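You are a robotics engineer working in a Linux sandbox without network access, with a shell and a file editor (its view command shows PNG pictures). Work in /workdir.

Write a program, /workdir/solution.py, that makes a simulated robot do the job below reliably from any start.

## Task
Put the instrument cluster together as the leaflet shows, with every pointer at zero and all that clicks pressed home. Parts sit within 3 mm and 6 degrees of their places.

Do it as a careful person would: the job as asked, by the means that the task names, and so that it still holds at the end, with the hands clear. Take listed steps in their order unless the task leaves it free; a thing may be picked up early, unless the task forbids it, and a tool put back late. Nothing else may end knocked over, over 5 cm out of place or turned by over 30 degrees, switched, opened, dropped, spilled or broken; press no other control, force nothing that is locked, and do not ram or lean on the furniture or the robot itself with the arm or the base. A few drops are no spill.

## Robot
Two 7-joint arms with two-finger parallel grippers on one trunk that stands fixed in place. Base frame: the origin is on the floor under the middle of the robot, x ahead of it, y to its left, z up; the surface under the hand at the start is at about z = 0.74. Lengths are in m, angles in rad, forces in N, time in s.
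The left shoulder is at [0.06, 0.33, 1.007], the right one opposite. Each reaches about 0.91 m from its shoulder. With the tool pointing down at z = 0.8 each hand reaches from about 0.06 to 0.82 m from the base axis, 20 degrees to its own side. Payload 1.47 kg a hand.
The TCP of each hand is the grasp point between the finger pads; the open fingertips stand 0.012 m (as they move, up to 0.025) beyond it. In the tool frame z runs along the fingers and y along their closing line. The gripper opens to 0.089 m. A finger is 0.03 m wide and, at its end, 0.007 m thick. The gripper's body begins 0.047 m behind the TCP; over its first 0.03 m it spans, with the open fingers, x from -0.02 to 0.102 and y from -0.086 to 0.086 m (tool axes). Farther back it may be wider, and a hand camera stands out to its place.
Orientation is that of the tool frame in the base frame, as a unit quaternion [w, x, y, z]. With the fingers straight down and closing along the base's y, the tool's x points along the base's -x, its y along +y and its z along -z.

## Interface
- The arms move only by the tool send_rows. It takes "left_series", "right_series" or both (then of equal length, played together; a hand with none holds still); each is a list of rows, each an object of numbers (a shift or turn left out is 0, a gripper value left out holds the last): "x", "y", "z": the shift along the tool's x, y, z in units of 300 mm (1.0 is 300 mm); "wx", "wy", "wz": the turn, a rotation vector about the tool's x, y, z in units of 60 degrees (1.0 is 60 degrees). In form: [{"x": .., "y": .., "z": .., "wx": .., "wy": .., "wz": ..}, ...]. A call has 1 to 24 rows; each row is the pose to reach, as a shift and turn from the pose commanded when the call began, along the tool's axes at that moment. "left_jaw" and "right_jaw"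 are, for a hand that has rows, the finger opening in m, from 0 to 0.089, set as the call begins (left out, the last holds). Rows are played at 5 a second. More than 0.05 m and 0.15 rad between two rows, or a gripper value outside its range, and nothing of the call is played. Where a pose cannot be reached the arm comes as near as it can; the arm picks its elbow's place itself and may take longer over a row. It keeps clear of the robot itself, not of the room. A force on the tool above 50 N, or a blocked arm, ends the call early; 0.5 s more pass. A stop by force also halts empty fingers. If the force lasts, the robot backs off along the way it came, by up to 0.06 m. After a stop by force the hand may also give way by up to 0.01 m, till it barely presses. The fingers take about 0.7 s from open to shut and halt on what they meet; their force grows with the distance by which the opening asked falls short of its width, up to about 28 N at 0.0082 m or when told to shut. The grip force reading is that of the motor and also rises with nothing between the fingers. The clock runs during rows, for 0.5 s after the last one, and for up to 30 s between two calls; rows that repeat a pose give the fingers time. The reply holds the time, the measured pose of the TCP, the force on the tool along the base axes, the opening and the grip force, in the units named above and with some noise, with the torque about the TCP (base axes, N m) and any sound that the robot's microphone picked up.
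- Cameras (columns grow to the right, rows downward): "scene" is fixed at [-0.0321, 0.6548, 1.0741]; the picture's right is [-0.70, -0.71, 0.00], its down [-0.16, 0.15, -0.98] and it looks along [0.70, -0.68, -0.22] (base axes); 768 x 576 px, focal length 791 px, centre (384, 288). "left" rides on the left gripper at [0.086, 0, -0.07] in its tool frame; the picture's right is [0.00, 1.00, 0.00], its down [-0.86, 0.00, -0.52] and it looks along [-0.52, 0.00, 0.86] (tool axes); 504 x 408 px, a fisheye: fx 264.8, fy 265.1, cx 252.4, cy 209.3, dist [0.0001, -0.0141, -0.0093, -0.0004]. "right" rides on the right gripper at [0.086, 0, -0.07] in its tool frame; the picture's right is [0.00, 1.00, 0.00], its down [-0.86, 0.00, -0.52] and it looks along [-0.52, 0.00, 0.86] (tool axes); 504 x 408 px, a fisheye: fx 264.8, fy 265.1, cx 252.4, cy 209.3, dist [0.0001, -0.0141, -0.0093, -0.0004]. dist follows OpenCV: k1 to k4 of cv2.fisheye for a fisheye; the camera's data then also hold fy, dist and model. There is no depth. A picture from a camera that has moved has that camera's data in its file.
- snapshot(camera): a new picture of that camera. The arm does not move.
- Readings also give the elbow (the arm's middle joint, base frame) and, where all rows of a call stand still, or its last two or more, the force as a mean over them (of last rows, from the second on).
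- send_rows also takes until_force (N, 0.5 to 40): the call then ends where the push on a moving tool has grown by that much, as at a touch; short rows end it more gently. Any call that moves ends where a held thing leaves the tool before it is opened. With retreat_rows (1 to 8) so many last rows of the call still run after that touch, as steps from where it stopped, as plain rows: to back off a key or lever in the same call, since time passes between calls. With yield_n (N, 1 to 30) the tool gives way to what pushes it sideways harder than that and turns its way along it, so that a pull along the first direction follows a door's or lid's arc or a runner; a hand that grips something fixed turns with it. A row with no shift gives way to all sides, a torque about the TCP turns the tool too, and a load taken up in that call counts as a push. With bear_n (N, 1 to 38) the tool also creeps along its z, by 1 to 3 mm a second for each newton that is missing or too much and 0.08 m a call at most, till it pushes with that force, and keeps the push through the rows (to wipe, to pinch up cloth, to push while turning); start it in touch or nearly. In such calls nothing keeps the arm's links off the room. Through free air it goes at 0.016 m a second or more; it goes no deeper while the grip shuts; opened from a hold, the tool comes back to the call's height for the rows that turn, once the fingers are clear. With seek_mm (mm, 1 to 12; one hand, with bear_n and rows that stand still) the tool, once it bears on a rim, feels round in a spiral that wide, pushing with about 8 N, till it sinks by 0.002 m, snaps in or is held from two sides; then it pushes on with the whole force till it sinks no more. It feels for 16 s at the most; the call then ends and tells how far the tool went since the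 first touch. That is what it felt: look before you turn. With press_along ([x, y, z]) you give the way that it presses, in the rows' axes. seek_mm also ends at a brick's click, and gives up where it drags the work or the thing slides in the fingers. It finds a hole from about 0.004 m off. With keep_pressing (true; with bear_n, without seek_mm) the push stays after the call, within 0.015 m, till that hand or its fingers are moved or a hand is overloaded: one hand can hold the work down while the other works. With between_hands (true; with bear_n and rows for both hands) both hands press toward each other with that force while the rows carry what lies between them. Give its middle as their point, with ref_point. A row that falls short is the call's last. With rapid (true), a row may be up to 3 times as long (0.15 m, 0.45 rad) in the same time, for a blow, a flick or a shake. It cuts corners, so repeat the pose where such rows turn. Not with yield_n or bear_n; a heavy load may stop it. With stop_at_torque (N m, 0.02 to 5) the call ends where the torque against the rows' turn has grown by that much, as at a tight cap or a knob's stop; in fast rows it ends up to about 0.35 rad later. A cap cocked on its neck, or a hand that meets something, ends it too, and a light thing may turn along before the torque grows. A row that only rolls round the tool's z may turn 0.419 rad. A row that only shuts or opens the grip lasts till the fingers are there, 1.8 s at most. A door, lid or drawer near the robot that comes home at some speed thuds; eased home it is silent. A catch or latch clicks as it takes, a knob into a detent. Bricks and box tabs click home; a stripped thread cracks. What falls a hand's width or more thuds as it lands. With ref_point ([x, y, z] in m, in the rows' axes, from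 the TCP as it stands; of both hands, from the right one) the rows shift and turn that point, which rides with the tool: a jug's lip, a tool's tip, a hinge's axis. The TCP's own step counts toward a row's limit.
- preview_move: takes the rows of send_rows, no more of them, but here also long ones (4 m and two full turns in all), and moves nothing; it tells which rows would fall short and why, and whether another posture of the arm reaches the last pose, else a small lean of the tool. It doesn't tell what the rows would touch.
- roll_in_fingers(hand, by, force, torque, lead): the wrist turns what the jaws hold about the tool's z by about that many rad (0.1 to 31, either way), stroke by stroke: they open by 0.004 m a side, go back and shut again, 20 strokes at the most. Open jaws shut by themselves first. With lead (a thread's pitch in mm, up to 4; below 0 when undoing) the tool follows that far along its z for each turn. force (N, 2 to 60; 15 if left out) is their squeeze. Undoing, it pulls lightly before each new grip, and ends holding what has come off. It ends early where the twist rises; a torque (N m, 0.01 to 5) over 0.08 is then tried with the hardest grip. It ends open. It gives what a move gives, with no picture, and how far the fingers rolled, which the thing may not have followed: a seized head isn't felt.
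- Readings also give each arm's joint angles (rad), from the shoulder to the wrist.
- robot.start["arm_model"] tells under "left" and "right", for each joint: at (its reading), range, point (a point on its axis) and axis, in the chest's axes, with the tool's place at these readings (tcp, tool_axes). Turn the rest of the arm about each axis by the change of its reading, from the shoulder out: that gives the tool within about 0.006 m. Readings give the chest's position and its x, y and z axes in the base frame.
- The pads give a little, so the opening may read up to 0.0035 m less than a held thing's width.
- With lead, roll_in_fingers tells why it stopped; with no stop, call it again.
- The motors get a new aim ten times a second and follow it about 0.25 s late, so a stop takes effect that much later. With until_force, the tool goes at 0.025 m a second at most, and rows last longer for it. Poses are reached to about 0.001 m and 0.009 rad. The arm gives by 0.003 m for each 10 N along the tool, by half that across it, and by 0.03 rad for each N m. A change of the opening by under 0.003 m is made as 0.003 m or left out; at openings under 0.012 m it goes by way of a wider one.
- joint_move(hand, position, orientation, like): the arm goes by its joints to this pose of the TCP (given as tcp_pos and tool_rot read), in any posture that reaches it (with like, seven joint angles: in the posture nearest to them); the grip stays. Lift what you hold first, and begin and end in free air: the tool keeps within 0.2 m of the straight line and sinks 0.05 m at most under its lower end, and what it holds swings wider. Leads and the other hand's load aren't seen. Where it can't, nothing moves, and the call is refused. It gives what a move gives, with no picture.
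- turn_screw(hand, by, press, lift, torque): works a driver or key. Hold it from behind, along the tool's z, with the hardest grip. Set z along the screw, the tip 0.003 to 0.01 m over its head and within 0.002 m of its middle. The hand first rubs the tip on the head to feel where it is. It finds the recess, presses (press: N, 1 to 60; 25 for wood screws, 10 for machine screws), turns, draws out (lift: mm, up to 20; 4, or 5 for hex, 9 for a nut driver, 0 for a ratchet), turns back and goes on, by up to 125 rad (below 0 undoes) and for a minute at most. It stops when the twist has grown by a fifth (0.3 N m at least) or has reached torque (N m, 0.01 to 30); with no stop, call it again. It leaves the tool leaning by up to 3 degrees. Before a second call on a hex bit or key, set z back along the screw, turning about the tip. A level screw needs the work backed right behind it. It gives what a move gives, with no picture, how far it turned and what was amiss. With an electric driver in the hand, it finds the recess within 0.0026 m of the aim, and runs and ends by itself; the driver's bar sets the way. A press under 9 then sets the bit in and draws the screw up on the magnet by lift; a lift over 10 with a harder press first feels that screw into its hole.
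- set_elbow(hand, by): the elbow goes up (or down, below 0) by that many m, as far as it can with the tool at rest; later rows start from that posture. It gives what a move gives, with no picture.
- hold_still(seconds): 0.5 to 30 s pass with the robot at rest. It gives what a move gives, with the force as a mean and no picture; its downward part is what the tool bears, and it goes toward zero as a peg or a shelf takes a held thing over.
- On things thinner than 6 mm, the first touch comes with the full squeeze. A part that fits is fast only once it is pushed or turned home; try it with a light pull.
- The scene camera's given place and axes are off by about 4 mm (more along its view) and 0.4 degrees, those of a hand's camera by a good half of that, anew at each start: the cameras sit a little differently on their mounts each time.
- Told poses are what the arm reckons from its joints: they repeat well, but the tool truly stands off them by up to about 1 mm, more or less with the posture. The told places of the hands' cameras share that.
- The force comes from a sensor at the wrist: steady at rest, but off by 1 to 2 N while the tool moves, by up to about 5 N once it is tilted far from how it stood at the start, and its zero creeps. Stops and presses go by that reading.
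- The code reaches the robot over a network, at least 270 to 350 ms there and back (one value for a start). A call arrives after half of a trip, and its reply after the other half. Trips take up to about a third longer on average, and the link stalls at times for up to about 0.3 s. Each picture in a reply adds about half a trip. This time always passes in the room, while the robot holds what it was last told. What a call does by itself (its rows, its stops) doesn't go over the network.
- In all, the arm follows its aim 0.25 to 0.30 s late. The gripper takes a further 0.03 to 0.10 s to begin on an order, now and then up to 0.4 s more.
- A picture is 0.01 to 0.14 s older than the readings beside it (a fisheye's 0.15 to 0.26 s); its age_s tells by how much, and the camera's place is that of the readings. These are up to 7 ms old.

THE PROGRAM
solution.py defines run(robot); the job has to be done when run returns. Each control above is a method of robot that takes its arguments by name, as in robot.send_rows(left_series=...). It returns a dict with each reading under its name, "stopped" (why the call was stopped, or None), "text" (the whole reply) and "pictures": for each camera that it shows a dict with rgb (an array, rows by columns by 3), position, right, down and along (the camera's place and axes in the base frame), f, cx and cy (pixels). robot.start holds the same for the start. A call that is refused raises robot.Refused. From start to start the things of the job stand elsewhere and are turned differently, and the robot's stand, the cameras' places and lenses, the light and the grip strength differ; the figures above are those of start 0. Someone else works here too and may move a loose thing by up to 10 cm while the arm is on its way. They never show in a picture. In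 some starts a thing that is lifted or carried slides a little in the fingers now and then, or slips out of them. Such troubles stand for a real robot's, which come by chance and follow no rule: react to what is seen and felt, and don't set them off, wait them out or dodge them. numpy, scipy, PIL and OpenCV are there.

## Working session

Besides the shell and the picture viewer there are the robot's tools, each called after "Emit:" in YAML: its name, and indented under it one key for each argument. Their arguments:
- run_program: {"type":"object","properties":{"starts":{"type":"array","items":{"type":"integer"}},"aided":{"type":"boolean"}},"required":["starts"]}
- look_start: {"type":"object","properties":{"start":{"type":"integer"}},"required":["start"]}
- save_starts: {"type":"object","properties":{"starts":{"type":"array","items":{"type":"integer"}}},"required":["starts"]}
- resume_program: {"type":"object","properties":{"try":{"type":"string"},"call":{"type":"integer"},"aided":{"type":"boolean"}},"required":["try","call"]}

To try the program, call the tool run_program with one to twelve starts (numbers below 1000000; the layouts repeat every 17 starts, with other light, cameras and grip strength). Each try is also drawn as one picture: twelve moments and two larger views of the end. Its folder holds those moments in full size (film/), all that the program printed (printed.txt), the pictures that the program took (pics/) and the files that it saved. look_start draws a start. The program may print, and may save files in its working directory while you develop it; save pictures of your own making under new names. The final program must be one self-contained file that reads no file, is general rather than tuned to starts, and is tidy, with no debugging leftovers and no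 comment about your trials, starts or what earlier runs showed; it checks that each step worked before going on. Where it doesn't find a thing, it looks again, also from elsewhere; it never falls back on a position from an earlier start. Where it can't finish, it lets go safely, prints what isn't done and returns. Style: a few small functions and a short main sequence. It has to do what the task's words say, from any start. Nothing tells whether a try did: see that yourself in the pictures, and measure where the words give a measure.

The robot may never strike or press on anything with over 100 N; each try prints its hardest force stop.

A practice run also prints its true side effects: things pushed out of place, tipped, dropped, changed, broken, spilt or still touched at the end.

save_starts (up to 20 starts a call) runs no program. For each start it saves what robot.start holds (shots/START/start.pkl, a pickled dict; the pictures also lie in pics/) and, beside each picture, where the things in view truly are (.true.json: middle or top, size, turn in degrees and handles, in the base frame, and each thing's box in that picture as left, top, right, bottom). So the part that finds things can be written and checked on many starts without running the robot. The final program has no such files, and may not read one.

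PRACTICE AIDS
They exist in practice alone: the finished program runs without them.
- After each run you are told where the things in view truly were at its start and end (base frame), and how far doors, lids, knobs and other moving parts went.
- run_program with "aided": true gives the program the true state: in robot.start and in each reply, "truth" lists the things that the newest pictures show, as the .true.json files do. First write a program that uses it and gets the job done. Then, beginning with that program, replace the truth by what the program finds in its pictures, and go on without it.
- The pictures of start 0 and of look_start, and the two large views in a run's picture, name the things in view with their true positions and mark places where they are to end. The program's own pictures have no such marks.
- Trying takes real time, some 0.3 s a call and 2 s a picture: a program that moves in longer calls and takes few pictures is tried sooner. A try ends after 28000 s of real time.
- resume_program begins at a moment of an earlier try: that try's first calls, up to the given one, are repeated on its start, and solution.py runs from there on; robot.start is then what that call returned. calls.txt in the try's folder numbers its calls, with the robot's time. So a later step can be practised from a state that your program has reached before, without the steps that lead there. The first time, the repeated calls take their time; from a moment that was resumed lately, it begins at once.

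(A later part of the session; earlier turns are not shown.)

```bash
cd /workdir && cat src/30_hand.py
```

```text
# ---------------------------------------------------------------- arms

CRUISE = 0.875


class Arm:
    """Forward and inverse kinematics from the robot's own arm model."""

    def __init__(self, start, side):
        model = start['arm_model'][side]
        self.chest = pose(start['chest position'], np.array(start['chest axes']).T)
        self.zero, self.limits = np.array(model['at']), np.array(model['range']).T
        self.points, self.axes = np.array(model['point']), unit(np.array(model['axis']))
        self.tool = pose(model['tcp'], Rotation.from_matrix(np.array(model['tool_axes']).T).as_matrix())
        self.shoulder = apply(self.chest, self.points[0])
        self.sense = 1 if side == 'left' else -1

    def forward(self, q):
        """The tool's pose and its Jacobian."""
        T, points, axes = self.chest, [], []
        for point, axis, angle in zip(self.points, self.axes, q - self.zero):
            points.append(apply(T, point))
            axes.append(T[:3, :3] @ axis)
            joint = spin(axis * angle)
            joint[:3, 3] = point - joint[:3, :3] @ point
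            T = T @ joint
        T = T @ self.tool
        return T, np.vstack([np.cross(axes, T[:3, 3] - points).T, np.transpose(axes)])

    def spare(self, T):
        """How much reach is left at this pose, in m."""
        to_shoulder = self.shoulder - apply(T, (0, 0, -0.247))
        along = to_shoulder @ T[:3, 2]
        return 0.648 - np.hypot(along, np.sqrt(max(to_shoulder @ to_shoulder - along ** 2, 0)) - 0.076)

    def posture(self, T):
        """Joint angles for a pose with the elbow up and clear of the joint limits, or None."""
        way = apply(T, (0, 0, -0.247)) - self.shoulder
        azimuth = np.arctan2(way[1], way[0])
        roll = (self.sense * (np.arctan2(-T[1, 0], -T[0, 0]) - azimuth)) % (2 * np.pi) - np.pi
        low, high = self.limits[0] + 0.25, self.limits[1] - 0.25
        for last in (roll, -roll, 0.0):
            q = np.array([-self.sense * azimuth, 0.4, 0.0, 1.9, 0.0, 0.9, np.clip(last, low[6], high[6])])
            for step in range(40):
                now, jacobian = self.forward(q)
                error = np.r_[T[:3, 3] - now[:3, 3], 0.3 * rotvec(T @ inv(now))]
                jacobian[3:] *= 0.3
                wish = np.where((q < low) | (q > high), 0.1, [0, 0, 1e-2, 0, 0, 0, 0]) * (step < 30)
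                goal = np.clip(q * [1, 1, 0, 1, 1, 1, 1], low, high)
                change = np.linalg.solve(jacobian.T @ jacobian + np.diag(wish ** 2 + 2e-4),
                                         jacobian.T @ error + wish ** 2 * (goal - q))
                q = q + change * min(1, 0.4 / (np.abs(change).max() + 1e-9))
            if np.linalg.norm(error) < 1e-3 and (q > low - 0.12).all() and (q < high + 0.12).all():
                return q
        return None


class Hand:
    """One arm with its gripper and camera; load is the part that it holds, and grip the tool's pose on that part."""

    def __init__(self, robot, side):
        self.robot, self.side, self.arm = robot, side, Arm(robot.start, side)
        self.mount, self.white, self.level, self.snaps = CAMERA, None, None, 0
        self.load, self.grip, self.held, self.origin = None, None, 0.0, None
        self.note(robot.start)
        self.aim = self.pose

    def note(self, reply):
        """Takes over the readings of a reply."""
        w, x, y, z = reply[self.side + '_tool_rot']
        self.pose = pose(reply[self.side + '_tcp_pos'], Rotation.from_quat([x, y, z, w]).as_matrix())
        self.force = np.array(reply[self.side + '_ft_force'])
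        self.joints = np.array(reply[self.side + '_joint angles'])
        self.width = reply[self.side + '_grip_width'] / MM
        self.snaps += (reply.get('heard') or '').count('snap')
        if self.load:
            self.load.pose = self.pose @ inv(self.grip)

    def rows(self, path):
        steps = [inv(self.aim) @ T for T in path]
        return [dict(zip(('x', 'y', 'z', 'wx', 'wy', 'wz'),
                         np.r_[step[:3, 3] / 0.3, rotvec(step) / (np.pi / 3)].tolist())) for step in steps]

    def path(self, goals, step):
        path = [self.aim]
        for goal in goals:
            start, (distance, angle) = path[-1], apart(path[-1], goal)
            count = max(1, int(np.ceil(max(distance / step, angle / 8))))
            path += [blend(start, goal, (k + 1) / count) for k in range(count)]
        return path[1:]

    def arrive(self, reply, goal):
        """Keeps track of the commanded pose and the load after a move; tells whether the goal was reached."""
        self.note(reply)
        self.aim = pose(self.pose[:3, 3], blend(goal, self.pose, 1 if apart(goal, self.pose)[1] > 0.7 else 0.3)[:3, :3])
        if self.load and self.width < self.held - 3:
            name, self.load = self.load.shape.name, None
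            raise Trouble(f'the {name} left the fingers')
        return not (reply['stopped'] or 'out of reach' in reply['text'])

    def move(self, *goals, jaw=None, step=40.0, rest=1, **options):
        """Goes straight through poses, by step mm a row, and rests at the last for some rows."""
        path = self.path(goals, step) + [goals[-1]] * rest
        if jaw is not None:
            options[self.side + '_jaw'] = float(np.clip(jaw * MM, 0, 0.089))
        for first in range(0, len(path), 24):
            rows = path[first:first + 24]
            reply = self.robot.send_rows(**{self.side + '_series': self.rows(rows)}, **options)
            if not self.arrive(reply, rows[-1]):
                return False
        return True

    def within_reach(self, T):
        """The pose, drawn toward the shoulder as far as is needed."""
        inward = unit((self.arm.shoulder - T[:3, 3]) * (1, 1, 0))
        return pose(inward * 1.1 * max(0.0, 0.012 - self.arm.spare(T))) @ T

    def raised(self, T, height=CRUISE):
        return self.within_reach(pose((0, 0, max(0.0, height - T[2, 3]))) @ T)

    def go(self, goal, jaw=None):
        """Goes through free air: up, across and down, and by the joints if the arm cannot follow."""
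        posture, over = self.arm.posture(goal), self.raised(goal)
        if posture is None:
            raise Trouble('a pose is out of reach')
        (distance, angle), roll = apart(self.aim, goal), self.arm.sense * (self.joints[6] - posture[6])
        way = [self.raised(self.aim, goal[2, 3]), self.raised(goal, self.aim[2, 3])]
        if distance > 100 or angle > 25 or abs(roll) > 2:
            way = sweep(self.raised(self.aim), over, roll)
        if self.move(*way, goal, jaw=jaw):
            return
        note('joints', self.side, 0, self.pose)
        self.move(self.raised(self.aim))
        x, y, z, w = Rotation.from_matrix(over[:3, :3]).as_quat()
        self.arrive(self.robot.joint_move(hand=self.side, position=over[:3, 3].tolist(), orientation=[w, x, y, z],
                                          like=posture.tolist()), over)
        if not self.move(goal, jaw=jaw):
            raise Trouble('the arm did not get through')

    def lower(self, goal, start, end=0.0, force=2.0):
        """Comes from start mm before a pose to end mm beyond it, or to a touch; returns how far beyond it got.

        A load goes straight down, and empty fingers along themselves. Two stops on the way take up the joints' play.
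        """
        way = np.array([0, 0, -1.0]) if self.load else goal[:3, 2]
        for z, step in ((-start - 3, 5), (-start, 3), (end, 2)):
            if not self.move(shift(*way * z) @ goal, step=step, until_force=force if z == end else 4):
                break
        return (self.pose - goal)[:3, 3] @ way / MM

    def press(self, force):
        """Pushes down, and a little toward the shoulder, since the arm gives way outward."""
        way = 0.4 * unit((self.arm.shoulder - self.aim[:3, 3]) * (1, 1, 0)) - (0, 0, 1)
        start, height = self.aim, self.pose[2, 3]
        self.move(pose(way * (force + 3) * MM) @ start, step=1.7, rest=0, until_force=force)
        self.move(pose((0, 0, self.pose[2, 3] - height)) @ start, step=5)

    def take(self, part, grip, width):
        """Shuts the fingers on a part and checks that they hold it; they centre it, but leave it as deep as it was."""
        x, _, z = (inv(part.pose @ grip) @ self.pose)[:3, 3] / MM
        opening = self.width
        self.move(self.aim, jaw=0)
        if not 0.88 * width - 1 < self.width < 1.1 * width + 1:
            self.move(self.aim, jaw=opening)
            self.move(self.within_reach(self.aim @ shift(z=-40)), step=15)
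            raise Trouble(f'the fingers missed the {part.shape.name}')
        self.load, self.grip, self.held, self.origin = part, grip @ shift(x, 0, z), self.width, part.pose

    def release(self, back, wider=5.0):
        self.load = None
        self.move(self.aim, jaw=self.width + wider)
        self.move(self.within_reach(self.aim @ shift(z=-back)), step=15)

    def look(self):
        reply = self.robot.snapshot(camera=self.side)
        self.snaps += (reply.get('heard') or '').count('snap')
        return View(reply['pictures'][self.side], self)

    def measure_load(self, view, spread):
        """Corrects the grip from a picture; the spread is given along the tool's axes."""
        T, share = locate([view], self.load.shape, view.tool @ inv(self.grip), along_axes(spread, inv(self.grip)))
        note('in hand', self.load.shape.name, share, inv(view.tool) @ T @ self.grip)
        self.load.pose, self.grip = T, inv(T) @ view.tool

    def lookout(self, x, y, z):
        """A pose from which the camera at this point looks down, the gripper being on the robot's side of it."""
        return self.within_reach(hand_at((x, y, z), 180, -20) @ shift(-86, 0, 70))
```

```bash
cd /workdir && cat src/40_bench.py
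```

```text
# ---------------------------------------------------------------- the bench

Plan = namedtuple('Plan', 'hand grip width opening cost')
KIT = {CIRCUIT: 1, DIAL: 1, HOOD: 1, LENS: 1, LAMP: 4, LONG: 2, SHORT: 2, BUTTON: 1, DISPLAY: 1}


class Bench:
    """The two hands and what is known of the things before them."""

    def __init__(self, robot):
        self.left, self.right = self.hands = Hand(robot, 'left'), Hand(robot, 'right')
        self.fixed, self.loose, self.phantoms, self.views, self.level = [], [], [], [], 0.748

    def things(self, *but):
        return [part for part in self.fixed + self.loose if part not in but]

    def fitted(self, shape):
        return [part for part in self.fixed if part.shape is shape]

    def fix(self, part):
        self.loose.remove(part)
        self.fixed.append(part)

    def other(self, hand):
        return self.right if hand is self.left else self.left

    def use(self, hand):
        """Parks the other hand at its side."""
        other = self.other(hand)
        if other.arm.sense * other.aim[1, 3] < 0.44 or other.aim[2, 3] < CRUISE - MM:
            other.go(other.lookout(0.45, 0.5 * other.arm.sense, 1.04))
        return hand

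    def clear(self, T):
        """The tool pose, pushed back from the leaflet as far as is needed."""
        for leaflet in self.fitted(LEAFLET):
            x, y, _ = apply(inv(leaflet.pose) @ T, gripper_shape(60).hull).T
            T = pose(-leaflet.pose[:3, 1] * (y[np.abs(x) < 0.25] + 0.015).max(initial=0)) @ T
        return T

    def drop(self, points, things):
        """The points moved up or down to the surface of the table or of the things on it."""
        centre = points.reshape(-1, 3).mean(0)
        reach, eye = np.linalg.norm((points - centre)[..., :2], axis=-1).max(), np.array([*centre[:2], 50.0])
        heights, rays = np.full(points.shape[:-1], self.level - 8 * MM), unit(points - eye)
        for part in things:
            if np.linalg.norm((part.middle - centre)[:2]) < reach + part.shape.radius:
                depth = part.shape.cast(apply(inv(part.pose), eye), rays @ part.pose[:3, :3])[0]
                heights = np.maximum(heights, eye[2] + depth * rays[..., 2])
        return np.concatenate([points[..., :2], heights[..., None]], -1)

    def candidates(self, view, shape, others, area):
        """Score and rough pose of what looks like a shape, on the kit board and table or in an area (centre, mm)."""
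        eye = view.camera[:3, 3]
        centre, reach = area or ([*(eye + 0.2 * view.camera[:3, 2])[:2], self.level], 400 if shape.big else 240)
        for score, T, point in sightings(view, shape, centre[2], centre, reach, others):
            if not (area or shape.big):
                under = (T[:3, 3] if tilt(T) < 30 else point) + grid(*[np.array([-2.0, 0, 2])] * 2)
                rise = np.median(self.drop(under, self.fitted(BOARD))[..., 2]) - self.level
                T = pose((point - eye) / (point - eye)[2] * rise) @ T
            if T[0, 3] > 0.24:
                yield score * min(1.0, 0.8 + 0.05 * view.closeness(point)), Part(shape, T)

    def search(self, views, shape, but=None, area=None):
        """The parts of this shape that the pictures show and that are not known yet, best first."""
        others, tried, found, parts = self.things(but), [], [], []
        known = [part for part in others if not (part.shape.big or shape.big)]
        for score, rough in sorted((item for view in views for item in self.candidates(view, shape, others, area)),
                                   key=lambda item: -item[0]):
            if len(tried) < 12 and not any(rough.overlaps(part, 0.4) and rough.upright == part.upright for part in tried):
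                tried.append(rough)
                nearest = sorted(views, key=lambda view: -view.closeness(rough.middle, others))[:3]
                T, quality = settle(nearest, shape, rough.pose, others)
                doubt = sum(part.shape is shape and rough.overlaps(part, 0.5) for part in self.phantoms)
                found.append((np.sqrt(score * quality) - 0.05 * doubt, Part(shape, T)))
        for merit, part in sorted(found, key=lambda item: -item[0]):
            if merit > 0.44 and not any(part.overlaps(other, 0.8) for other in parts + known):
                note('found', shape.name, merit, part.pose)
                parts.append(part)
        return parts

    def survey(self, thorough):
        """Looks over the bench and lists the loose parts anew; if thorough, from more places and on the plates too."""
        x, y, _ = self.fitted(HOUSING)[0].middle
        places = {self.right: [(0.45, -0.4), (0.68, -0.4)],
                  self.left: [(x + i, y + j) for i, j in ((-0.03, 0.36), (0.1, 0.36), (0.23, 0.36), (0.2, 0.11), (-0.03, 0.11))]}
        if thorough:
            places[self.right] += [(x + 0.2, y - 0.12), (x + 0.03, y - 0.05), (x - 0.08, y - 0.12)]
            places[self.left] += [(x + 0.04, y + 0.02), (x - 0.1, y + 0.25), (x + 0.05, y + 0.5)]
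        self.views, self.loose = [], []
        for hand, points in places.items():
            self.use(hand)
            for point in points:
                hand.go(hand.lookout(*point, 0.99 if hand is self.left else 1.04), jaw=89)
                self.views.append(hand.look())
        self.take_stock(thorough)

    def take_stock(self, thorough):
        if not self.fitted(LEAFLET):
            self.find_leaflet()
        for shape, count in KIT.items():
            plates = [(part.pose[:3, 3], 150) for part in self.things() if part.shape in (CIRCUIT, DIAL)]
            for area in [None] + plates * thorough:
                missing = count - sum(part.shape is shape for part in self.things())
                self.loose += self.search(self.views, shape, area=area)[:missing] if missing else []

    def find_leaflet(self):
        """Finds the foot of the leaflet, and along it the stretch where there is paper."""
        housing, steps = self.fitted(HOUSING)[0].pose, np.arange(-450, 450, 5.0)
        feet = [(score, T) for view in self.views
                for score, T, _ in sightings(view, FOOT, self.level, apply(housing, (0, 0.3, 0)), 400)
                if (inv(housing) @ T)[1, 3] > 0.22 and abs(heading(inv(housing) @ T)) < 45]
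        if feet:
            T = max(feet, key=lambda foot: foot[0])[1] @ turn(x=-35)
            margin = apply(T @ shift(z=14), grid(steps, np.zeros(1)))
            paper = sum(view.seen(WHITE, margin) - view.seen(MINT, margin) for view in self.views)[0]
            self.fixed.append(Part(LEAFLET, T @ shift(steps[np.convolve(paper, np.ones(85), 'same').argmax()])))
            note('found', 'leaflet', 0, self.fixed[-1].pose)

    def look_around(self, hand, tool):
        """Two pictures of the place where a tool pose works."""
        views = []
        for side in (-40, 40):
            self.use(hand).go(hand.raised(self.clear(shift(z=72) @ tool @ shift(-70, side)), 0.85), jaw=60)
            views.append(hand.look())
        return views

    def overlook(self, hand, T):
        """Two pictures of a big part from above."""
        return self.look_around(hand, T @ hand_at((0, 0, 0.03), 270 - 180 * (T[0, 1] < 0)))

    def inspect(self, views, part):
        """Measures a loose part anew, and finds it again if it has been moved; a small one is set on what bears it."""
        shape, others = part.shape, self.things(part)
        T, quality = settle(views, shape, part.pose, others, sure=True)
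        note('inspect', shape.name, quality, T)
        if quality < (0.42 if shape is LENS else 0.52):
            found = self.search(views, shape, part)
            if not found:
                self.phantoms.append(part)
                raise Trouble(f'the {shape.name} is no longer there')
            T = settle(views, shape, found[0].pose, others, sure=True)[0]
        part.pose = T
        ground = self.drop(part.middle + grid(*[np.arange(-4, 5, 2.0)] * 2), others)[..., 2].ravel()
        gap = min(ground + views[0].hand.level - self.level - apply(T, shape.hull)[:, 2].min(), key=abs)
        if abs(gap) < 4 * MM and not shape.big:
            part.pose = settle(views, shape, pose((0, 0, gap)) @ T, others)[0]

    def best(self, part, plans, place=None):
        """The plan that is in reach at the part and at its place, keeps the gripper clear and costs least, or None."""
        steps = np.arange(-140, 140, 1.5)
        points = self.drop(apply(part.pose, plans[0].grip[:3, 3]) + grid(steps, steps), self.things(part))
        points = points[points[..., 2] > apply(part.pose, part.shape.hull)[:, 2].min() + 3 * MM]
        chosen, least = None, np.inf
        for plan in sorted(plans, key=lambda plan: plan.cost):
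            goals = [T @ plan.grip for T in (part.pose, place) if T is not None]
            if plan.cost + 1.25 < least and all(plan.hand.arm.spare(shift(z=z) @ goal) > 0.008
                                                for goal in goals for z in (0, 25)):
                gap = gripper_shape(plan.opening).gap(apply(inv(goals[0]), points))
                cost = plan.cost + 10 / np.clip(gap, 0.1, 8)
                if gap > 1 and cost < least and all(plan.hand.arm.posture(goal) is not None for goal in goals):
                    chosen, least = plan, cost
        note('plan', chosen and chosen.hand.side, least, part.pose @ (chosen or plans[0]).grip)
        return chosen

    def room(self, part, wish):
        """Points on bare, flat ground with room for the fingers, those near a wish first."""
        steps = np.arange(-500, 500, 5.0)
        points = self.drop(self.fitted(BOARD)[0].middle + grid(steps, steps), self.things(part))
        bare = np.max([view.seen(BLUE, points) + view.seen(MINT, points) for view in self.views], 0) > 0.3
        points = points[sum(cv2.erode((bare & (np.abs(points[..., 2] - height) < MM)).astype(np.uint8), np.ones((18, 18)))
                            for height in (self.level, self.level - 8 * MM)) > 0]
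        return points[np.argsort(np.linalg.norm(points - wish, axis=1))][:280:7]
```

```bash
cd /workdir && cat src/50_handling.py
```

```text
# ---------------------------------------------------------------- handling parts

ROUGH = 50
SLIDE = (3, 1, 2, 1, 3, 1)


def grips(hands, width, frame, depth, yaws, leans=(0,), offsets=(0,), cost=0.0, play=7.0):
    """Plans for pinching a part at the origin of a level frame on it; a leaning finger holds it near its low corner."""
    return [Plan(hand, frame @ pinch(width, depth, yaw, offset, lean), width, width + play,
                 cost + 2 * rank + 0.3 * abs(lean) + 0.1 * abs(offset))
            for rank, hand in enumerate(hands) for yaw in yaws for lean in leans
            for offset in (offsets if lean == 0 else [np.sign(lean) * 10])]


def pick(bench, part, plans_for, place=None):
    """Looks at a part from near by, takes it by the best of the plans and lifts it; returns the hand and the plan."""
    plan = bench.best(part, plans_for(bench, part), place)
    for _ in range(6):
        hand = (plan or plans_for(bench, part)[0]).hand
        above = part.pose @ plan.grip if plan else hand_at(part.middle + (0, 0, 0.025), 180)
        bench.inspect(bench.look_around(hand, above), part)
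        plan = bench.best(part, plans_for(bench, part), place)
        if plan is None:
            raise Blocked(f'the {part.shape.name} cannot be reached')
        if plan.hand is not hand:
            continue
        hand.go(hand.within_reach(part.pose @ plan.grip @ shift(z=-28)), jaw=plan.opening)
        if not still_there(bench, hand.look(), part):
            continue
        if hand.lower(part.pose @ plan.grip, 14, force=4) < -2:
            hand.move(hand.within_reach(hand.aim @ shift(z=-40)))
            raise Trouble(f'the fingers met something at the {part.shape.name}')
        hand.take(part, plan.grip, plan.width)
        hand.move(hand.within_reach(shift(z=20) @ hand.aim), step=8, rest=0)
        return hand, plan
    raise Trouble(f'the {part.shape.name} does not keep its place')


def still_there(bench, view, part):
    """Checks a part's pose in a last picture and corrects it a little."""
    spread = along_axes((1, 1, 0.2, FIXED, FIXED, 2), part.pose)
    T, share = locate([view], part.shape, part.pose, spread, WIDE, bench.things(part))
    quality = (share + resemblance([view], part.shape, T, bench.things(part))) / 2
    note('still', part.shape.name, quality, inv(part.pose) @ T)
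    if quality > 0.42 and apart(T, part.pose)[0] < 3:
        part.pose = T
        return True
    return False


def lay(hand, place):
    """Lays the load down at a pose, by touch."""
    hand.go(shift(z=14) @ place @ hand.grip)
    hand.move(shift(z=-8) @ place @ hand.grip, step=2.5, until_force=2)
    hand.release(50, 8)


def set_down(bench, hand):
    """Lays a small load on a free spot, turned so that it is easy to take again, and a big one where it came from."""
    part = hand.load
    spots = [] if part.shape.big else bench.room(part, bench.fitted(HOUSING)[0].middle + (0, 0.3 * hand.arm.sense, 0))
    for spot in spots:
        for direction in (-45, 0, -90, 45, 90):
            T = turn(z=direction - np.degrees(np.arctan2(part.pose[1, 2], part.pose[0, 2]))) @ part.pose
            T = pose(spot - [*apply(T, part.shape.middle)[:2], apply(T, part.shape.hull)[:, 2].min()]) @ T
            if hand.arm.spare(T @ hand.grip) > 0.03 and hand.arm.posture(T @ hand.grip) is not None:
                return lay(hand, T)
    lay(hand, hand.within_reach(hand.origin @ hand.grip) @ inv(hand.grip))


def lying_frame(part):
    """A level frame on a part that lies on its side, with the part's top toward -y."""
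    return turn(z=180 * (part.pose[2, 1] < 0)) @ turn(x=-90)


def lamp_grips(bench, part):
    """A lying lamp is taken by its plug, ready for the other hand; where that fails, anyhow, to lay it elsewhere."""
    if part.upright:
        return grips(bench.hands, 11.5, shift(z=6), 4.5, range(0, 360, 15), (0, -10, -20))
    flat = lying_frame(part)
    plans = grips([bench.left], 6.5, flat, 4.0, [90], offsets=[16.8], play=9)
    corners = np.array([(s * r, y) for r, y in ((3.25, 9), (5.7, 4.5), (5.7, -4.5), (2.5, -9.3)) for s in (-1, 1)])
    square = heading(bench.fitted(HOUSING)[0].pose) - heading(part.pose @ flat)
    for yaw in [0, 90, 180, 270, *(square + np.arange(0, 360, 10))]:
        x, y = (corners @ turn(z=yaw)[:2, :2]).T
        first, last = y < y.min() + 0.3, y > y.max() - 0.3
        askew = abs(x[first].mean() - x[last].mean())
        centre = turn(z=yaw) @ shift((x[first].mean() + x[last].mean()) / 2, (y.min() + y.max()) / 2)
        margin = 12 - askew / 2 - 2 * (askew < 0.1)
        plans += grips(bench.hands, np.ptp(y), shift(z=4.5) @ flat @ centre, 4.3, [0], (0, -15, 15, -25, 25, -35, 35),
                       (0, -margin, margin), ROUGH + np.ptp(y) / 2 + 25 * askew / np.ptp(y))
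    return plans


def display_grips(bench, part):
    """A lying display is taken by the lower part of its ends, ready for the other hand."""
    if part.upright:
        return display_top_grips(bench.hands, part)
    flat, leans = lying_frame(part), (0, -15, 15, -25, 25)
    return (grips([bench.left], 34, flat, 5.5, [90], offsets=[9.5])
            + grips(bench.hands, 34, shift(z=7.5) @ flat, 2, (90, 270), leans, (0, -10, 10), ROUGH)
            + grips(bench.hands, 19.5, shift(z=5.25) @ flat, 3, (0, 180), leans, (0, -12, 12), ROUGH + 4))


def display_top_grips(hands, part):
    """The fingers stand a little to the rear, clear of the housing's wall."""
    return grips(hands, 34, shift(0, 5, 12), 4.5, (90, 270))


def hand_over(bench, part):
    """Passes a part from the left hand, which holds its foot, to the right one, which takes it from above."""
    left, right = bench.hands
    meeting = bench.fitted(HOUSING)[0].middle * (1, 1, 0) + (0.03, 0.165, bench.level + 0.1)
    left.go(hand_at(meeting, 90, -60) @ pose(-inv(left.grip)[:3, 3]))
    plans = display_top_grips([right], part) if part.shape is DISPLAY else grips([right], 11.5, shift(z=6), 4.5, (90, 270))
    plan, views = min(plans, key=lambda plan: (part.pose @ plan.grip)[1, 0]), []
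    for side in (-35, 35):
        right.go(part.pose @ plan.grip @ shift(0, side, -42), jaw=plan.opening)
        views.append(right.look())
    holder = [Part(gripper_shape(left.width), left.pose)]
    T, share = locate(views, part.shape, part.pose, (2, 2, 2, *[part.shape.tips] * 3), WIDE, holder)
    note('hand-over', part.shape.name, share, inv(part.pose) @ T)
    if part.shape is DISPLAY and resemblance(views, DISPLAY, T @ turn(z=180), holder) > resemblance(views, DISPLAY, T, holder):
        T = T @ turn(z=180)
        plan = min(plans, key=lambda plan: (T @ plan.grip)[1, 0])
    part.pose = T
    right.move(T @ plan.grip @ shift(z=-24))
    if right.lower(T @ plan.grip, 8, force=3) < -3:
        right.move(T @ plan.grip @ shift(z=-50))
        raise Trouble('the hands did not meet')
    right.take(part, plan.grip, plan.width)
    left.release(60, 9)
    return bench.use(right)


def take_upright(bench, shape, plans_for, place):
    """Takes a lamp or the display so that it hangs upright in a hand."""
    part = find(bench, shape)
    for _ in range(4):
        hand, plan = pick(bench, part, plans_for, place if part.upright else None)
        if part.upright:
            return hand
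        if plan.cost < ROUGH:
            return hand_over(bench, part)
        set_down(bench, hand)
    raise Trouble(f'the {shape.name} could not be stood up')


def sound(hand, home, rim, view):
    """A touch beside the hole, rim mm over the load's place, tells how deep it is in the fingers.

    The picture leaves that open: it only tells the line of sight on which the load lies.
    """
    error = hand.lower(home @ shift(z=rim) @ hand.grip @ shift(y=4), 3, 4, 1.5)
    sight = apply(inv(view.camera) @ view.tool @ inv(hand.grip), hand.load.shape.middle) @ hand.mount[:3, :3].T
    note('touch', hand.load.shape.name, error, hand.pose)
    hand.grip = hand.grip @ shift(*(sight / sight[2] * error))


def feel_in(hand, home, rim, inside, play=0.4):
    """Lowers the load from rim mm over its place till it is less than inside mm over it.

    Where it stands up earlier, the likeliest spot that is left is tried next; play is the room that it has, in mm.
    """
    snaps, spots = hand.snaps, grid(*[np.arange(-3, 3.01, 0.1)] * 2)
    chance = (1 + (spots ** 2).sum(2) / MM ** 2) ** -3
    for _ in range(24):
        spot = spots.reshape(-1, 3)[cv2.GaussianBlur(chance, (0, 0), 7.5 * play).argmax()]
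        rim = -hand.lower(home @ pose(spot) @ hand.grip, rim + 1.5, 3)
        tried = (inv(home) @ hand.load.pose)[:3, 3] * (1, 1, 0)
        note('over', '', rim, inv(home) @ hand.load.pose)
        if rim < inside or hand.snaps > snaps:
            return
        chance *= 1 - 0.85 * np.exp(-((spots - tried) ** 2).sum(2) / (1.25 * play * MM) ** 2)
        if hand.load.shape.big:
            hand.measure_load(hand.look(), SLIDE)
    raise Trouble(f'the {hand.load.shape.name} did not go in')


def touch(hand, top, opening=0):
    """Feels with the fingertips for a surface at this tool pose; returns how much higher it is (mm)."""
    hand.go(top @ shift(z=-16), jaw=opening)
    height = -hand.lower(top, 9, 5)
    note('top', '', height, top)
    return height


def press_home(hand, snaps):
    """Presses from a touch, harder if need be, until so many clicks have been heard in all; tells whether they were."""
    for force in (22, 32):
        if hand.snaps < snaps:
            hand.press(force)
    hand.move(hand.aim @ shift(z=-40))
    return hand.snaps >= snaps


def click_home(bench, hand, part, top, opening):
    """Presses a small part that stands loose on its place till it clicks, by a hand that can stand upright over it."""
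    yaw = heading(inv(part.pose) @ hand.aim @ DOWN)
    plan = bench.best(part, [Plan(presser, tips_on((0, 0, top * MM), yaw + more, opening), 0, opening, cost + more / 30)
                             for presser, cost in ((hand, 0), (bench.other(hand), 20)) for more in range(0, 360, 90)])
    if plan is None:
        raise Trouble(f'the {part.shape.name} cannot be pressed')
    if plan.hand is not hand:
        hand = bench.use(plan.hand)
        part.pose = locate(bench.look_around(hand, part.pose @ plan.grip), part.shape, part.pose, FLAT)[0]
    snaps = hand.snaps + 1
    if not (-3.5 < touch(hand, part.pose @ plan.grip, opening) < 3.5 and press_home(hand, snaps)):
        raise Trouble(f'the {part.shape.name} did not click')
    return hand


def tips_on(point, yaw, opening=0):
    """An upright tool pose with the fingertips on a point."""
    return hand_at(point, yaw) @ shift(z=-tip_length(opening))


def remeasure(bench, views, part, hidden_by=()):
    """Measures a part of the cluster as the hand that is to work on it sees it."""
    others = [other for other in bench.fixed if other is not part and other.shape not in (BOARD, LENS)] + [*hidden_by]
    T, share = locate(views, part.shape, part.pose, (2, 2, 1, FIXED, FIXED, 1), WIDE, others)
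    note('remeasure', part.shape.name, share, inv(part.pose) @ T)
    if share < 0.35:
        raise Trouble(f'the {part.shape.name} is not where it was')
    part.pose = T
    return T


def find(bench, shape):
    """A loose part of this shape; looks again and from elsewhere, and at last under the dial plate."""
    for stage in range(4):
        parts = [part for part in bench.loose if part.shape is shape]
        if parts:
            return parts[0]
        if stage == 2:
            shift_dial(bench)
        if stage < 3:
            bench.survey(thorough=stage > 0)
    raise Trouble(f'no {shape.name} is to be seen')


def dial_grips(bench, part):
    block, leans = shift(0, 36, 6), (0, -10, 10, -20, 20)
    return (grips(bench.hands, 28, block, 4, (90, 270), leans, (0, -5, 5), play=12)
            + grips(bench.hands, 14, block, 3, (0, 180), leans, cost=5, play=10))


def shift_dial(bench):
    """Moves the dial plate to where the circuit board lay."""
    for part in [part for part in bench.loose if part.shape is DIAL]:
        place = bench.fitted(HOUSING)[0].pose @ shift(0, 150, -11) @ turn(z=180)
        if abs(heading(inv(place) @ part.pose)) > 100:
            place = place @ turn(z=180)
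        lay(pick(bench, part, dial_grips, place)[0], place)
```

```bash
cd /workdir && cat src/55_lens.py src/60_steps.py
```

```text
# ---------------------------------------------------------------- the lens

CORNERS = (shift(-134, -58), shift(134, 58))
DIAGONAL = unit(np.array([134.0, 58, 0]))


class Cradle:
    """The lens is wider than the fingers open: each hand cradles one of two opposite corners between its fingers."""

    def __init__(self, bench, places):
        self.hands, tips = bench.hands, tip_length(24)
        left = [turn(z=45) @ shift(12, 0, -depth) @ turn(y=-lean) @ DOWN @ turn(z=180) @ shift(-15, 0, 0.9 - tips)
                for lean, depth in ((20, 5), (26, 4.5), (31, 3))]
        right = [turn(z=225) @ shift(12) @ turn(y=lean) @ DOWN @ shift(15, 0, 8 - tips) for lean in (0, 9, 18)]
        self.holds = []
        for hand, corner, holds in zip(self.hands, CORNERS, (left, right)):
            self.holds += [hold for hold in holds if min(hand.arm.spare(T @ corner @ hold) for T in places) > 0.004][:1]
        if len(self.holds) < 2:
            raise Trouble('the lens is out of reach')

    def around(self, lens, x, y):
        """The tool poses that stand this far (mm) outside the corners of a lens."""
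        return [lens @ corner @ shift(sign * x, sign * y) @ hold
                for corner, sign, hold in zip(CORNERS, (-1, 1), self.holds)]

    def move(self, stations, step, **options):
        """Moves both hands together through pairs of poses; tells whether they got there."""
        path = [[hand.aim for hand in self.hands]]
        for goals in stations:
            starts = path[-1]
            count = int(max(apart(start, goal)[0] for start, goal in zip(starts, goals)) / step) + 1
            path += [[blend(start, goal, (k + 1) / count) for start, goal in zip(starts, goals)] for k in range(count)]
        path = path[1:] + path[-1:]
        for first in range(0, len(path), 24):
            paths = list(zip(*path[first:first + 24]))
            reply = self.hands[0].robot.send_rows(**{hand.side + '_series': hand.rows(rows)
                                                     for hand, rows in zip(self.hands, paths)}, **options)
            if not all([hand.arrive(reply, rows[-1]) for hand, rows in zip(self.hands, paths)]):
                return False
        return True

    def held(self):
        """The pose of the lens between the hands, and how far they stand outside its corners (mm)."""
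        return between(*(hand.pose @ inv(hold) for hand, hold in zip(self.hands, self.holds)))

    def squeeze(self):
        return (self.hands[1].force - self.hands[0].force) @ self.held()[0][:3, :3] @ DIAGONAL / 2

    def take(self, lens):
        """Lays the fingers against the long sides first, which turns the lens a little, and then against its ends."""
        turned = lens @ turn(z=-1.8)
        if not self.move([self.around(lens, 7, 7)], 5, until_force=4):
            raise Trouble('the fingers met something at the lens')
        self.move([self.around(turned, 5, 0)], 1.5, until_force=4)
        self.move([self.around(turned, -5, 0)], 0.7, until_force=2)
        for _ in range(2):
            self.carry(self.held()[0], 1)

    def carry(self, goal, step, **options):
        """Carries the lens in short stretches, and keeps the squeeze at about 5 N."""
        for stretches in range(int(apart(self.held()[0], goal)[0] / 60) + 1, 0, -1):
            (lens, gap), squeeze = self.held(), self.squeeze()
            note('carry', '%.1f' % gap, squeeze, lens)
            if gap < -5:
                raise Trouble('the lens is not between the hands')
            gap += np.clip((squeeze - 5) / 3, -1, 1)
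            self.move([self.around(blend(lens, goal, 1 / stretches), *gap * DIAGONAL[:2])], step, **options)

    def shake(self, lens, radius):
        """Pushes the lens, which lies loose on the hood, round in a circle so that it drops over the hood's edge."""
        circle = [lens @ shift(radius * np.cos(a), radius * np.sin(a)) for a in np.radians(range(0, 541, 45))]
        self.move([self.around(lens, 7, 7)], 4, until_force=6)
        self.move([self.around(T, 1.5, 1.5) for T in (lens, *circle, lens)], 1.7, until_force=8)

    def leave(self):
        lens = self.held()[0]
        self.move([self.around(lens, 8, 8), self.around(lens, 8, 8), self.around(shift(z=55) @ lens, 8, 8)], 6)

    def come(self, lens):
        for hand, goal in zip(self.hands[::-1], self.around(shift(z=30) @ lens, 7, 7)[::-1]):
            hand.go(goal, jaw=24)


def between(a, b):
    """The pose of a lens with its cradled corners at two poses, and how far these lie outside them (mm)."""
    way = (b - a)[:3, 3]
    yaw = np.degrees(np.arctan2(way[1], way[0]) - np.arctan2(DIAGONAL[1], DIAGONAL[0]))
    return pose((a + b)[:3, 3] / 2) @ turn(z=yaw), np.linalg.norm(way) / 2 / MM - np.hypot(134, 58)


def lens_place(bench):
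    """Where the lens belongs, each hand measuring the hood for its own corner."""
    hood, corners = bench.fitted(HOOD)[0], []
    for hand, corner in zip(bench.hands, CORNERS):
        views = bench.overlook(hand, hood.pose @ shift(-50 * hand.arm.sense))
        corners.append(remeasure(bench, views, hood) @ shift(z=2) @ corner)
    return between(*corners)[0]


def lay_lens(bench):
    lens, home = find(bench, LENS), lens_place(bench)
    bench.inspect(bench.overlook(bench.right, lens.pose @ shift(40)), lens)
    cradle = Cradle(bench, [lens.pose, home])
    cradle.come(lens.pose)
    cradle.take(lens.pose)
    start = cradle.held()[0]
    for goal, step in ((shift(z=15) @ start, 3), (pose((0, 0, (home - start)[2, 3] + 25 * MM)) @ start, 8),
                       (home @ shift(z=25), 12), (home @ shift(z=18), 3), (home @ shift(z=14), 2)):
        cradle.carry(goal, step)
    cradle.carry(home @ shift(z=-1), 1.5, until_force=2)
    note('lens', 'down', 0, inv(home) @ cradle.held()[0])
    if (cradle.held()[0] - home)[2, 3] > 4.5 * MM:
        cradle.shake(home @ shift(z=8), 4)
    cradle.leave()
    lens.pose = home
    bench.fix(lens)


def click_lens(bench):
    """Presses the lens home once it is felt to have dropped onto its catches."""
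    lens, right = bench.fitted(LENS)[0].pose, bench.right
    for radius in (4.5, 6, 7):
        if touch(bench.use(right), lens @ tips_on((0, 0, 0), 270)) < 4.3:
            break
        right.move(right.aim @ shift(z=-40))
        cradle = Cradle(bench, [lens])
        cradle.come(lens @ shift(z=8))
        cradle.shake(lens @ shift(z=8), radius)
        cradle.leave()
    else:
        raise Trouble('the lens does not drop over the hood')
    snaps = right.snaps + 2
    for x in (-100, 100, None):
        if press_home(right, snaps):
            return
        if x is not None:
            touch(right, lens @ tips_on((x * MM, 0, 0), 270))
    raise Trouble('the lens did not click twice')


# ---------------------------------------------------------------- the steps

def sight_kit(bench, hand, places):
    """Looks from these places till the housing and the circuit board are seen; returns them and the picture."""
    for x, y, z in places:
        bench.use(hand).go(hand.lookout(x, y, z), jaw=89)
        view = hand.look()
        hand.white = view.white()
        if hand.white is not None:
            calibrate(hand, [view], [])
            parts = [part for shape in (HOUSING, CIRCUIT) for part in bench.search([view], shape)[:1]]
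            if len(parts) == 2:
                return parts, view
    raise Trouble('the housing and the circuit board are not to be seen')


def get_ready(bench):
    """Finds the housing and the circuit board, and with them how each camera sits on its hand."""
    (housing, _), _ = sight_kit(bench, bench.left, [(x, y, 1.04) for x in (0.62, 0.52, 0.72) for y in (0, 0.15, -0.1)])
    x, y, _ = housing.middle
    for hand in bench.hands:
        (housing, circuit), view = sight_kit(bench, hand, [(x + 0.1, y + j, 0.99) for j in (0, 0.04, -0.04)])
        hand.go(hand_at((x + 0.057, y + 0.02 * hand.arm.sense, 0.9), 70 * hand.arm.sense))
        share = calibrate(hand, [view, hand.look()], [housing, circuit])
        note('calibrated', hand.side, share, inv(CAMERA) @ hand.mount)
        if share < 0.6:
            raise Trouble('the cameras could not be checked')
        hand.level = housing.pose[2, 3] - 30 * MM
    housing.pose = housing.pose @ turn(z=180 * (housing.pose[0, 1] < 0))
    bench.fixed, bench.level = [housing, Part(BOARD, housing.pose)], bench.right.level
    bench.survey(thorough=False)


def lay_in(bench, shape, plans_for, height, rim):
    """Lays a big part on its place, height mm over the housing's rim, and checks how it lies."""
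    part, housing = find(bench, shape), bench.fitted(HOUSING)[0]
    home = housing.pose @ shift(z=height)
    plan = bench.best(part, plans_for(bench, part), home) or plans_for(bench, part)[0]
    home = remeasure(bench, bench.look_around(plan.hand, home @ plan.grip), housing) @ shift(z=height)
    hand, _ = pick(bench, part, plans_for, home)
    hand.move(hand.raised(hand.aim))
    for over in (48, rim + 8):
        hand.measure_load(hand.look(), SLIDE)
        hand.go(home @ shift(z=over) @ hand.grip)
    hand.measure_load(hand.look(), SLIDE)
    feel_in(hand, home, rim, 2, 0.9)
    hand.release(60, 8)
    part.pose, share = locate(bench.overlook(hand, home), shape, home, (2, 2, 2, 1, 1, 1), WIDE, [housing])
    note('lies', shape.name, share, inv(home) @ part.pose)
    if share < 0.4 or apart(home, part.pose)[0] > 3.5 or tilt(part.pose) > 1.5:
        raise Trouble(f'the {shape.name} does not lie right')
    part.pose = level(part.pose)
    bench.fix(part)


def circuit_grips(bench, part):
    return [plan for x, y in SPINDLES[:2]
            for plan in grips(bench.hands[::-1], 29, shift(x, y, 5), 3.8, (90, 270), (0, -8, 8, -14, 14), play=12)]


def fit_circuit(bench):
    lay_in(bench, CIRCUIT, circuit_grips, -20.5, 22.1)


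def plug_in(bench, shape, plans_for, place, yaws, top):
    """Puts a lamp or the display into the circuit board and clicks it home."""
    circuit = bench.fitted(CIRCUIT)[0]
    hand = take_upright(bench, shape, plans_for, circuit.pose @ shift(*place))
    part = hand.load
    part.pose = circuit.pose @ shift(*place)
    plan = bench.best(part, [Plan(hand, turn(z=yaw) @ hand.grip, 0, hand.width + 8, 0) for yaw in yaws])
    if plan is None:
        raise Trouble(f'there is no way in for the {shape.name}')
    hand.grip, snaps = plan.grip, hand.snaps
    hand.go(circuit.pose @ shift(*place, 42) @ hand.grip)
    view = hand.look()
    hand.measure_load(view, (0.5, 0.1, 0.5, FIXED, shape.tips, FIXED))
    home = remeasure(bench, [view], circuit, hidden_by=[part]) @ shift(*place)
    sound(hand, home, 4.5, view)
    feel_in(hand, home, 4.5, 3)
    hand.press(19)
    note('pressed', shape.name, hand.snaps - snaps, inv(home) @ part.pose)
    hand.release(25)
    part.pose = home
    if hand.snaps == snaps:
        click_home(bench, hand, part, top, 7)
    bench.fix(part)


def fit_display(bench):
    plug_in(bench, DISPLAY, display_grips, SLOT, [0], 15)


def fit_lamp(bench):
    plug_in(bench, LAMP, lamp_grips, SOCKETS[len(bench.fitted(LAMP))], range(0, 360, 10), 9)


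def fit_dial(bench):
    lay_in(bench, DIAL, dial_grips, -1.3, 33)


def pointer_grips(bench, part):
    return grips([bench.left], part.shape.solids[0].r / MM * 2, shift(z=-4), 3, (0, 180), (0, -8, 8))


def needle_angle(hand, part, home):
    """Measures a pointer that stands on its spindle: by how many degrees the red of its needle is turned from zero."""
    view, angles = hand.look(), np.arange(-40, 40.1, 0.5)
    hub = locate([view], part.shape, home, (1, 1, 0.5, FIXED, FIXED, 8))[0][:3, 3]
    needle = grid(part.shape.solids[1].high[0] / MM * np.linspace(0.7, 0.95, 8), np.zeros(1))[0] - (0, 0, 5 * MM)
    fan = np.array([apply(inv(view.camera) @ pose(hub, home[:3, :3]) @ turn(z=angle), needle) for angle in angles])
    red = sample(view.tint[..., 0], view.project(fan)).mean(1)
    red -= np.median(red)
    if red.max() < 0.1:
        raise Trouble('the pointer is not on its spindle')
    angle = np.average(angles, weights=(red - red.max() / 2).clip(0))
    part.pose = pose(hub, home[:3, :3]) @ turn(z=angle)
    note('needle', part.shape.name, red.max(), inv(home) @ part.pose)
    return angle


def fit_pointer(bench):
    """Sets a pointer on its spindle, turns it till the needle is seen at zero, and clicks it home from above."""
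    count, dial = len(bench.fitted(LONG) + bench.fitted(SHORT)), bench.fitted(DIAL)[0]
    part, spindle = find(bench, LONG if count < 2 else SHORT), shift(*SPINDLES[count], 6.8) @ turn(z=ZERO)
    hand, plan = pick(bench, part, pointer_grips, dial.pose @ spindle)
    snaps = hand.snaps
    hand.go(dial.pose @ spindle @ shift(z=40) @ hand.grip)
    view = hand.look()
    hand.measure_load(view, (1.5, 0.3, 0.5, FIXED, FIXED, 1.5))
    tip = remeasure(bench, [view], dial, [part]) @ spindle
    home = locate([view], TIP, tip, (0.3, 0.3, FIXED, FIXED, FIXED, FIXED), NARROW)[0] @ shift(z=4.5)
    note('spindle', '', 0, inv(tip) @ home)
    sound(hand, home, 5.5, view)
    feel_in(hand, home, 5.5, 4)
    for attempt in range(6):
        hand.release(22)
        angle = needle_angle(hand, part, home @ shift(z=1))
        if abs(angle) < 2 + 0.4 * attempt or hand.snaps > snaps:
            break
        hand.lower(part.pose @ plan.grip, 8, force=4)
        hand.take(part, plan.grip, plan.width)
        hand.move(part.pose @ turn(z=-angle) @ inv(part.pose) @ hand.aim)
    else:
        raise Trouble('the pointer does not stay at zero')
    if hand.snaps == snaps:
        hand = click_home(bench, hand, part, -1, 0)
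    hand.move(hand.aim, jaw=30)
    bench.fix(part)
    if abs(needle_angle(hand, part, pose(part.pose[:3, 3], home[:3, :3]))) > 6:
        print('A pointer is fast, but not at zero.')


def hood_grips(bench, part):
    """The hood is the same both ways round; it is taken by the wall that is to be in front."""
    part.pose = part.pose @ turn(z=180 * (part.pose[0, 1] < 0))
    return [plan for x in (0, -25, 25) for plan in
            grips(bench.hands[::-1], 7, shift(x, -51.5, -6), 6, (0, 180), (0, -10, 10), cost=abs(x) / 5, play=14)]


def fit_hood(bench):
    lay_in(bench, HOOD, hood_grips, 18.2, 6)


def button_grips(bench, part):
    return grips(bench.hands, 11, shift(z=-5), 3, range(0, 360, 20), (0, -12, -24), (0, -8, 8))


def fit_button(bench):
    part, dial = find(bench, BUTTON), bench.fitted(DIAL)[0]
    hand, _ = pick(bench, part, button_grips)
    part.pose = dial.pose @ shift(*STEM, 36.8)
    plan = bench.best(part, [Plan(hand, turn(z=yaw) @ hand.grip, 0, 20, abs(yaw) / 90) for yaw in range(-180, 180, 20)])
    if plan is None:
        raise Trouble('the stem is out of reach')
    hand.grip, snaps = plan.grip, hand.snaps
    hand.go(part.pose @ shift(z=35) @ hand.grip)
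    view = hand.look()
    hand.measure_load(view, (1.5, 0.3, 0.5, FIXED, FIXED, FIXED))
    home = remeasure(bench, [view], dial, [part]) @ shift(*STEM, 36.8)
    sound(hand, home, 5, view)
    feel_in(hand, home, 5, 3.5)
    if hand.snaps == snaps:
        hand.press(15)
    hand.release(25)
    part.pose = home
    if hand.snaps == snaps:
        click_home(bench, hand, part, 0, 0)
    bench.fix(part)


def let_go(bench):
    """Lays down what the hands hold, and parks them; what is loose has to be looked for anew."""
    for action in (lambda hand: hand.move(hand.raised(hand.aim)),
                   lambda hand: hand.load and set_down(bench, bench.use(hand)), bench.use):
        for hand in bench.hands:
            try:
                action(hand)
            except (Trouble, hand.robot.Refused) as trouble:
                print(trouble)
    bench.loose = []


ATTEMPTS = 4
STEPS = [('camera check', get_ready), ('circuit board', fit_circuit), ('display', fit_display),
         *[('lamp', fit_lamp)] * 4, ('dial plate', fit_dial), *[('pointer', fit_pointer)] * 4,
         ('hood', fit_hood), ('lens', lay_lens), ('catches of the lens', click_lens), ('button', fit_button)]


def run(robot):
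    bench = Bench(robot)
    for number, (name, step) in enumerate(STEPS):
        for _ in range(ATTEMPTS):
            try:
                step(bench)
                break
            except (Trouble, robot.Refused) as trouble:
                print(f'{name}: {trouble}')
                let_go(bench)
        else:
            print('Not done:', ', '.join(name for name, _ in STEPS[number:]))
            return
    let_go(bench)
    print('The cluster is put together.')
```

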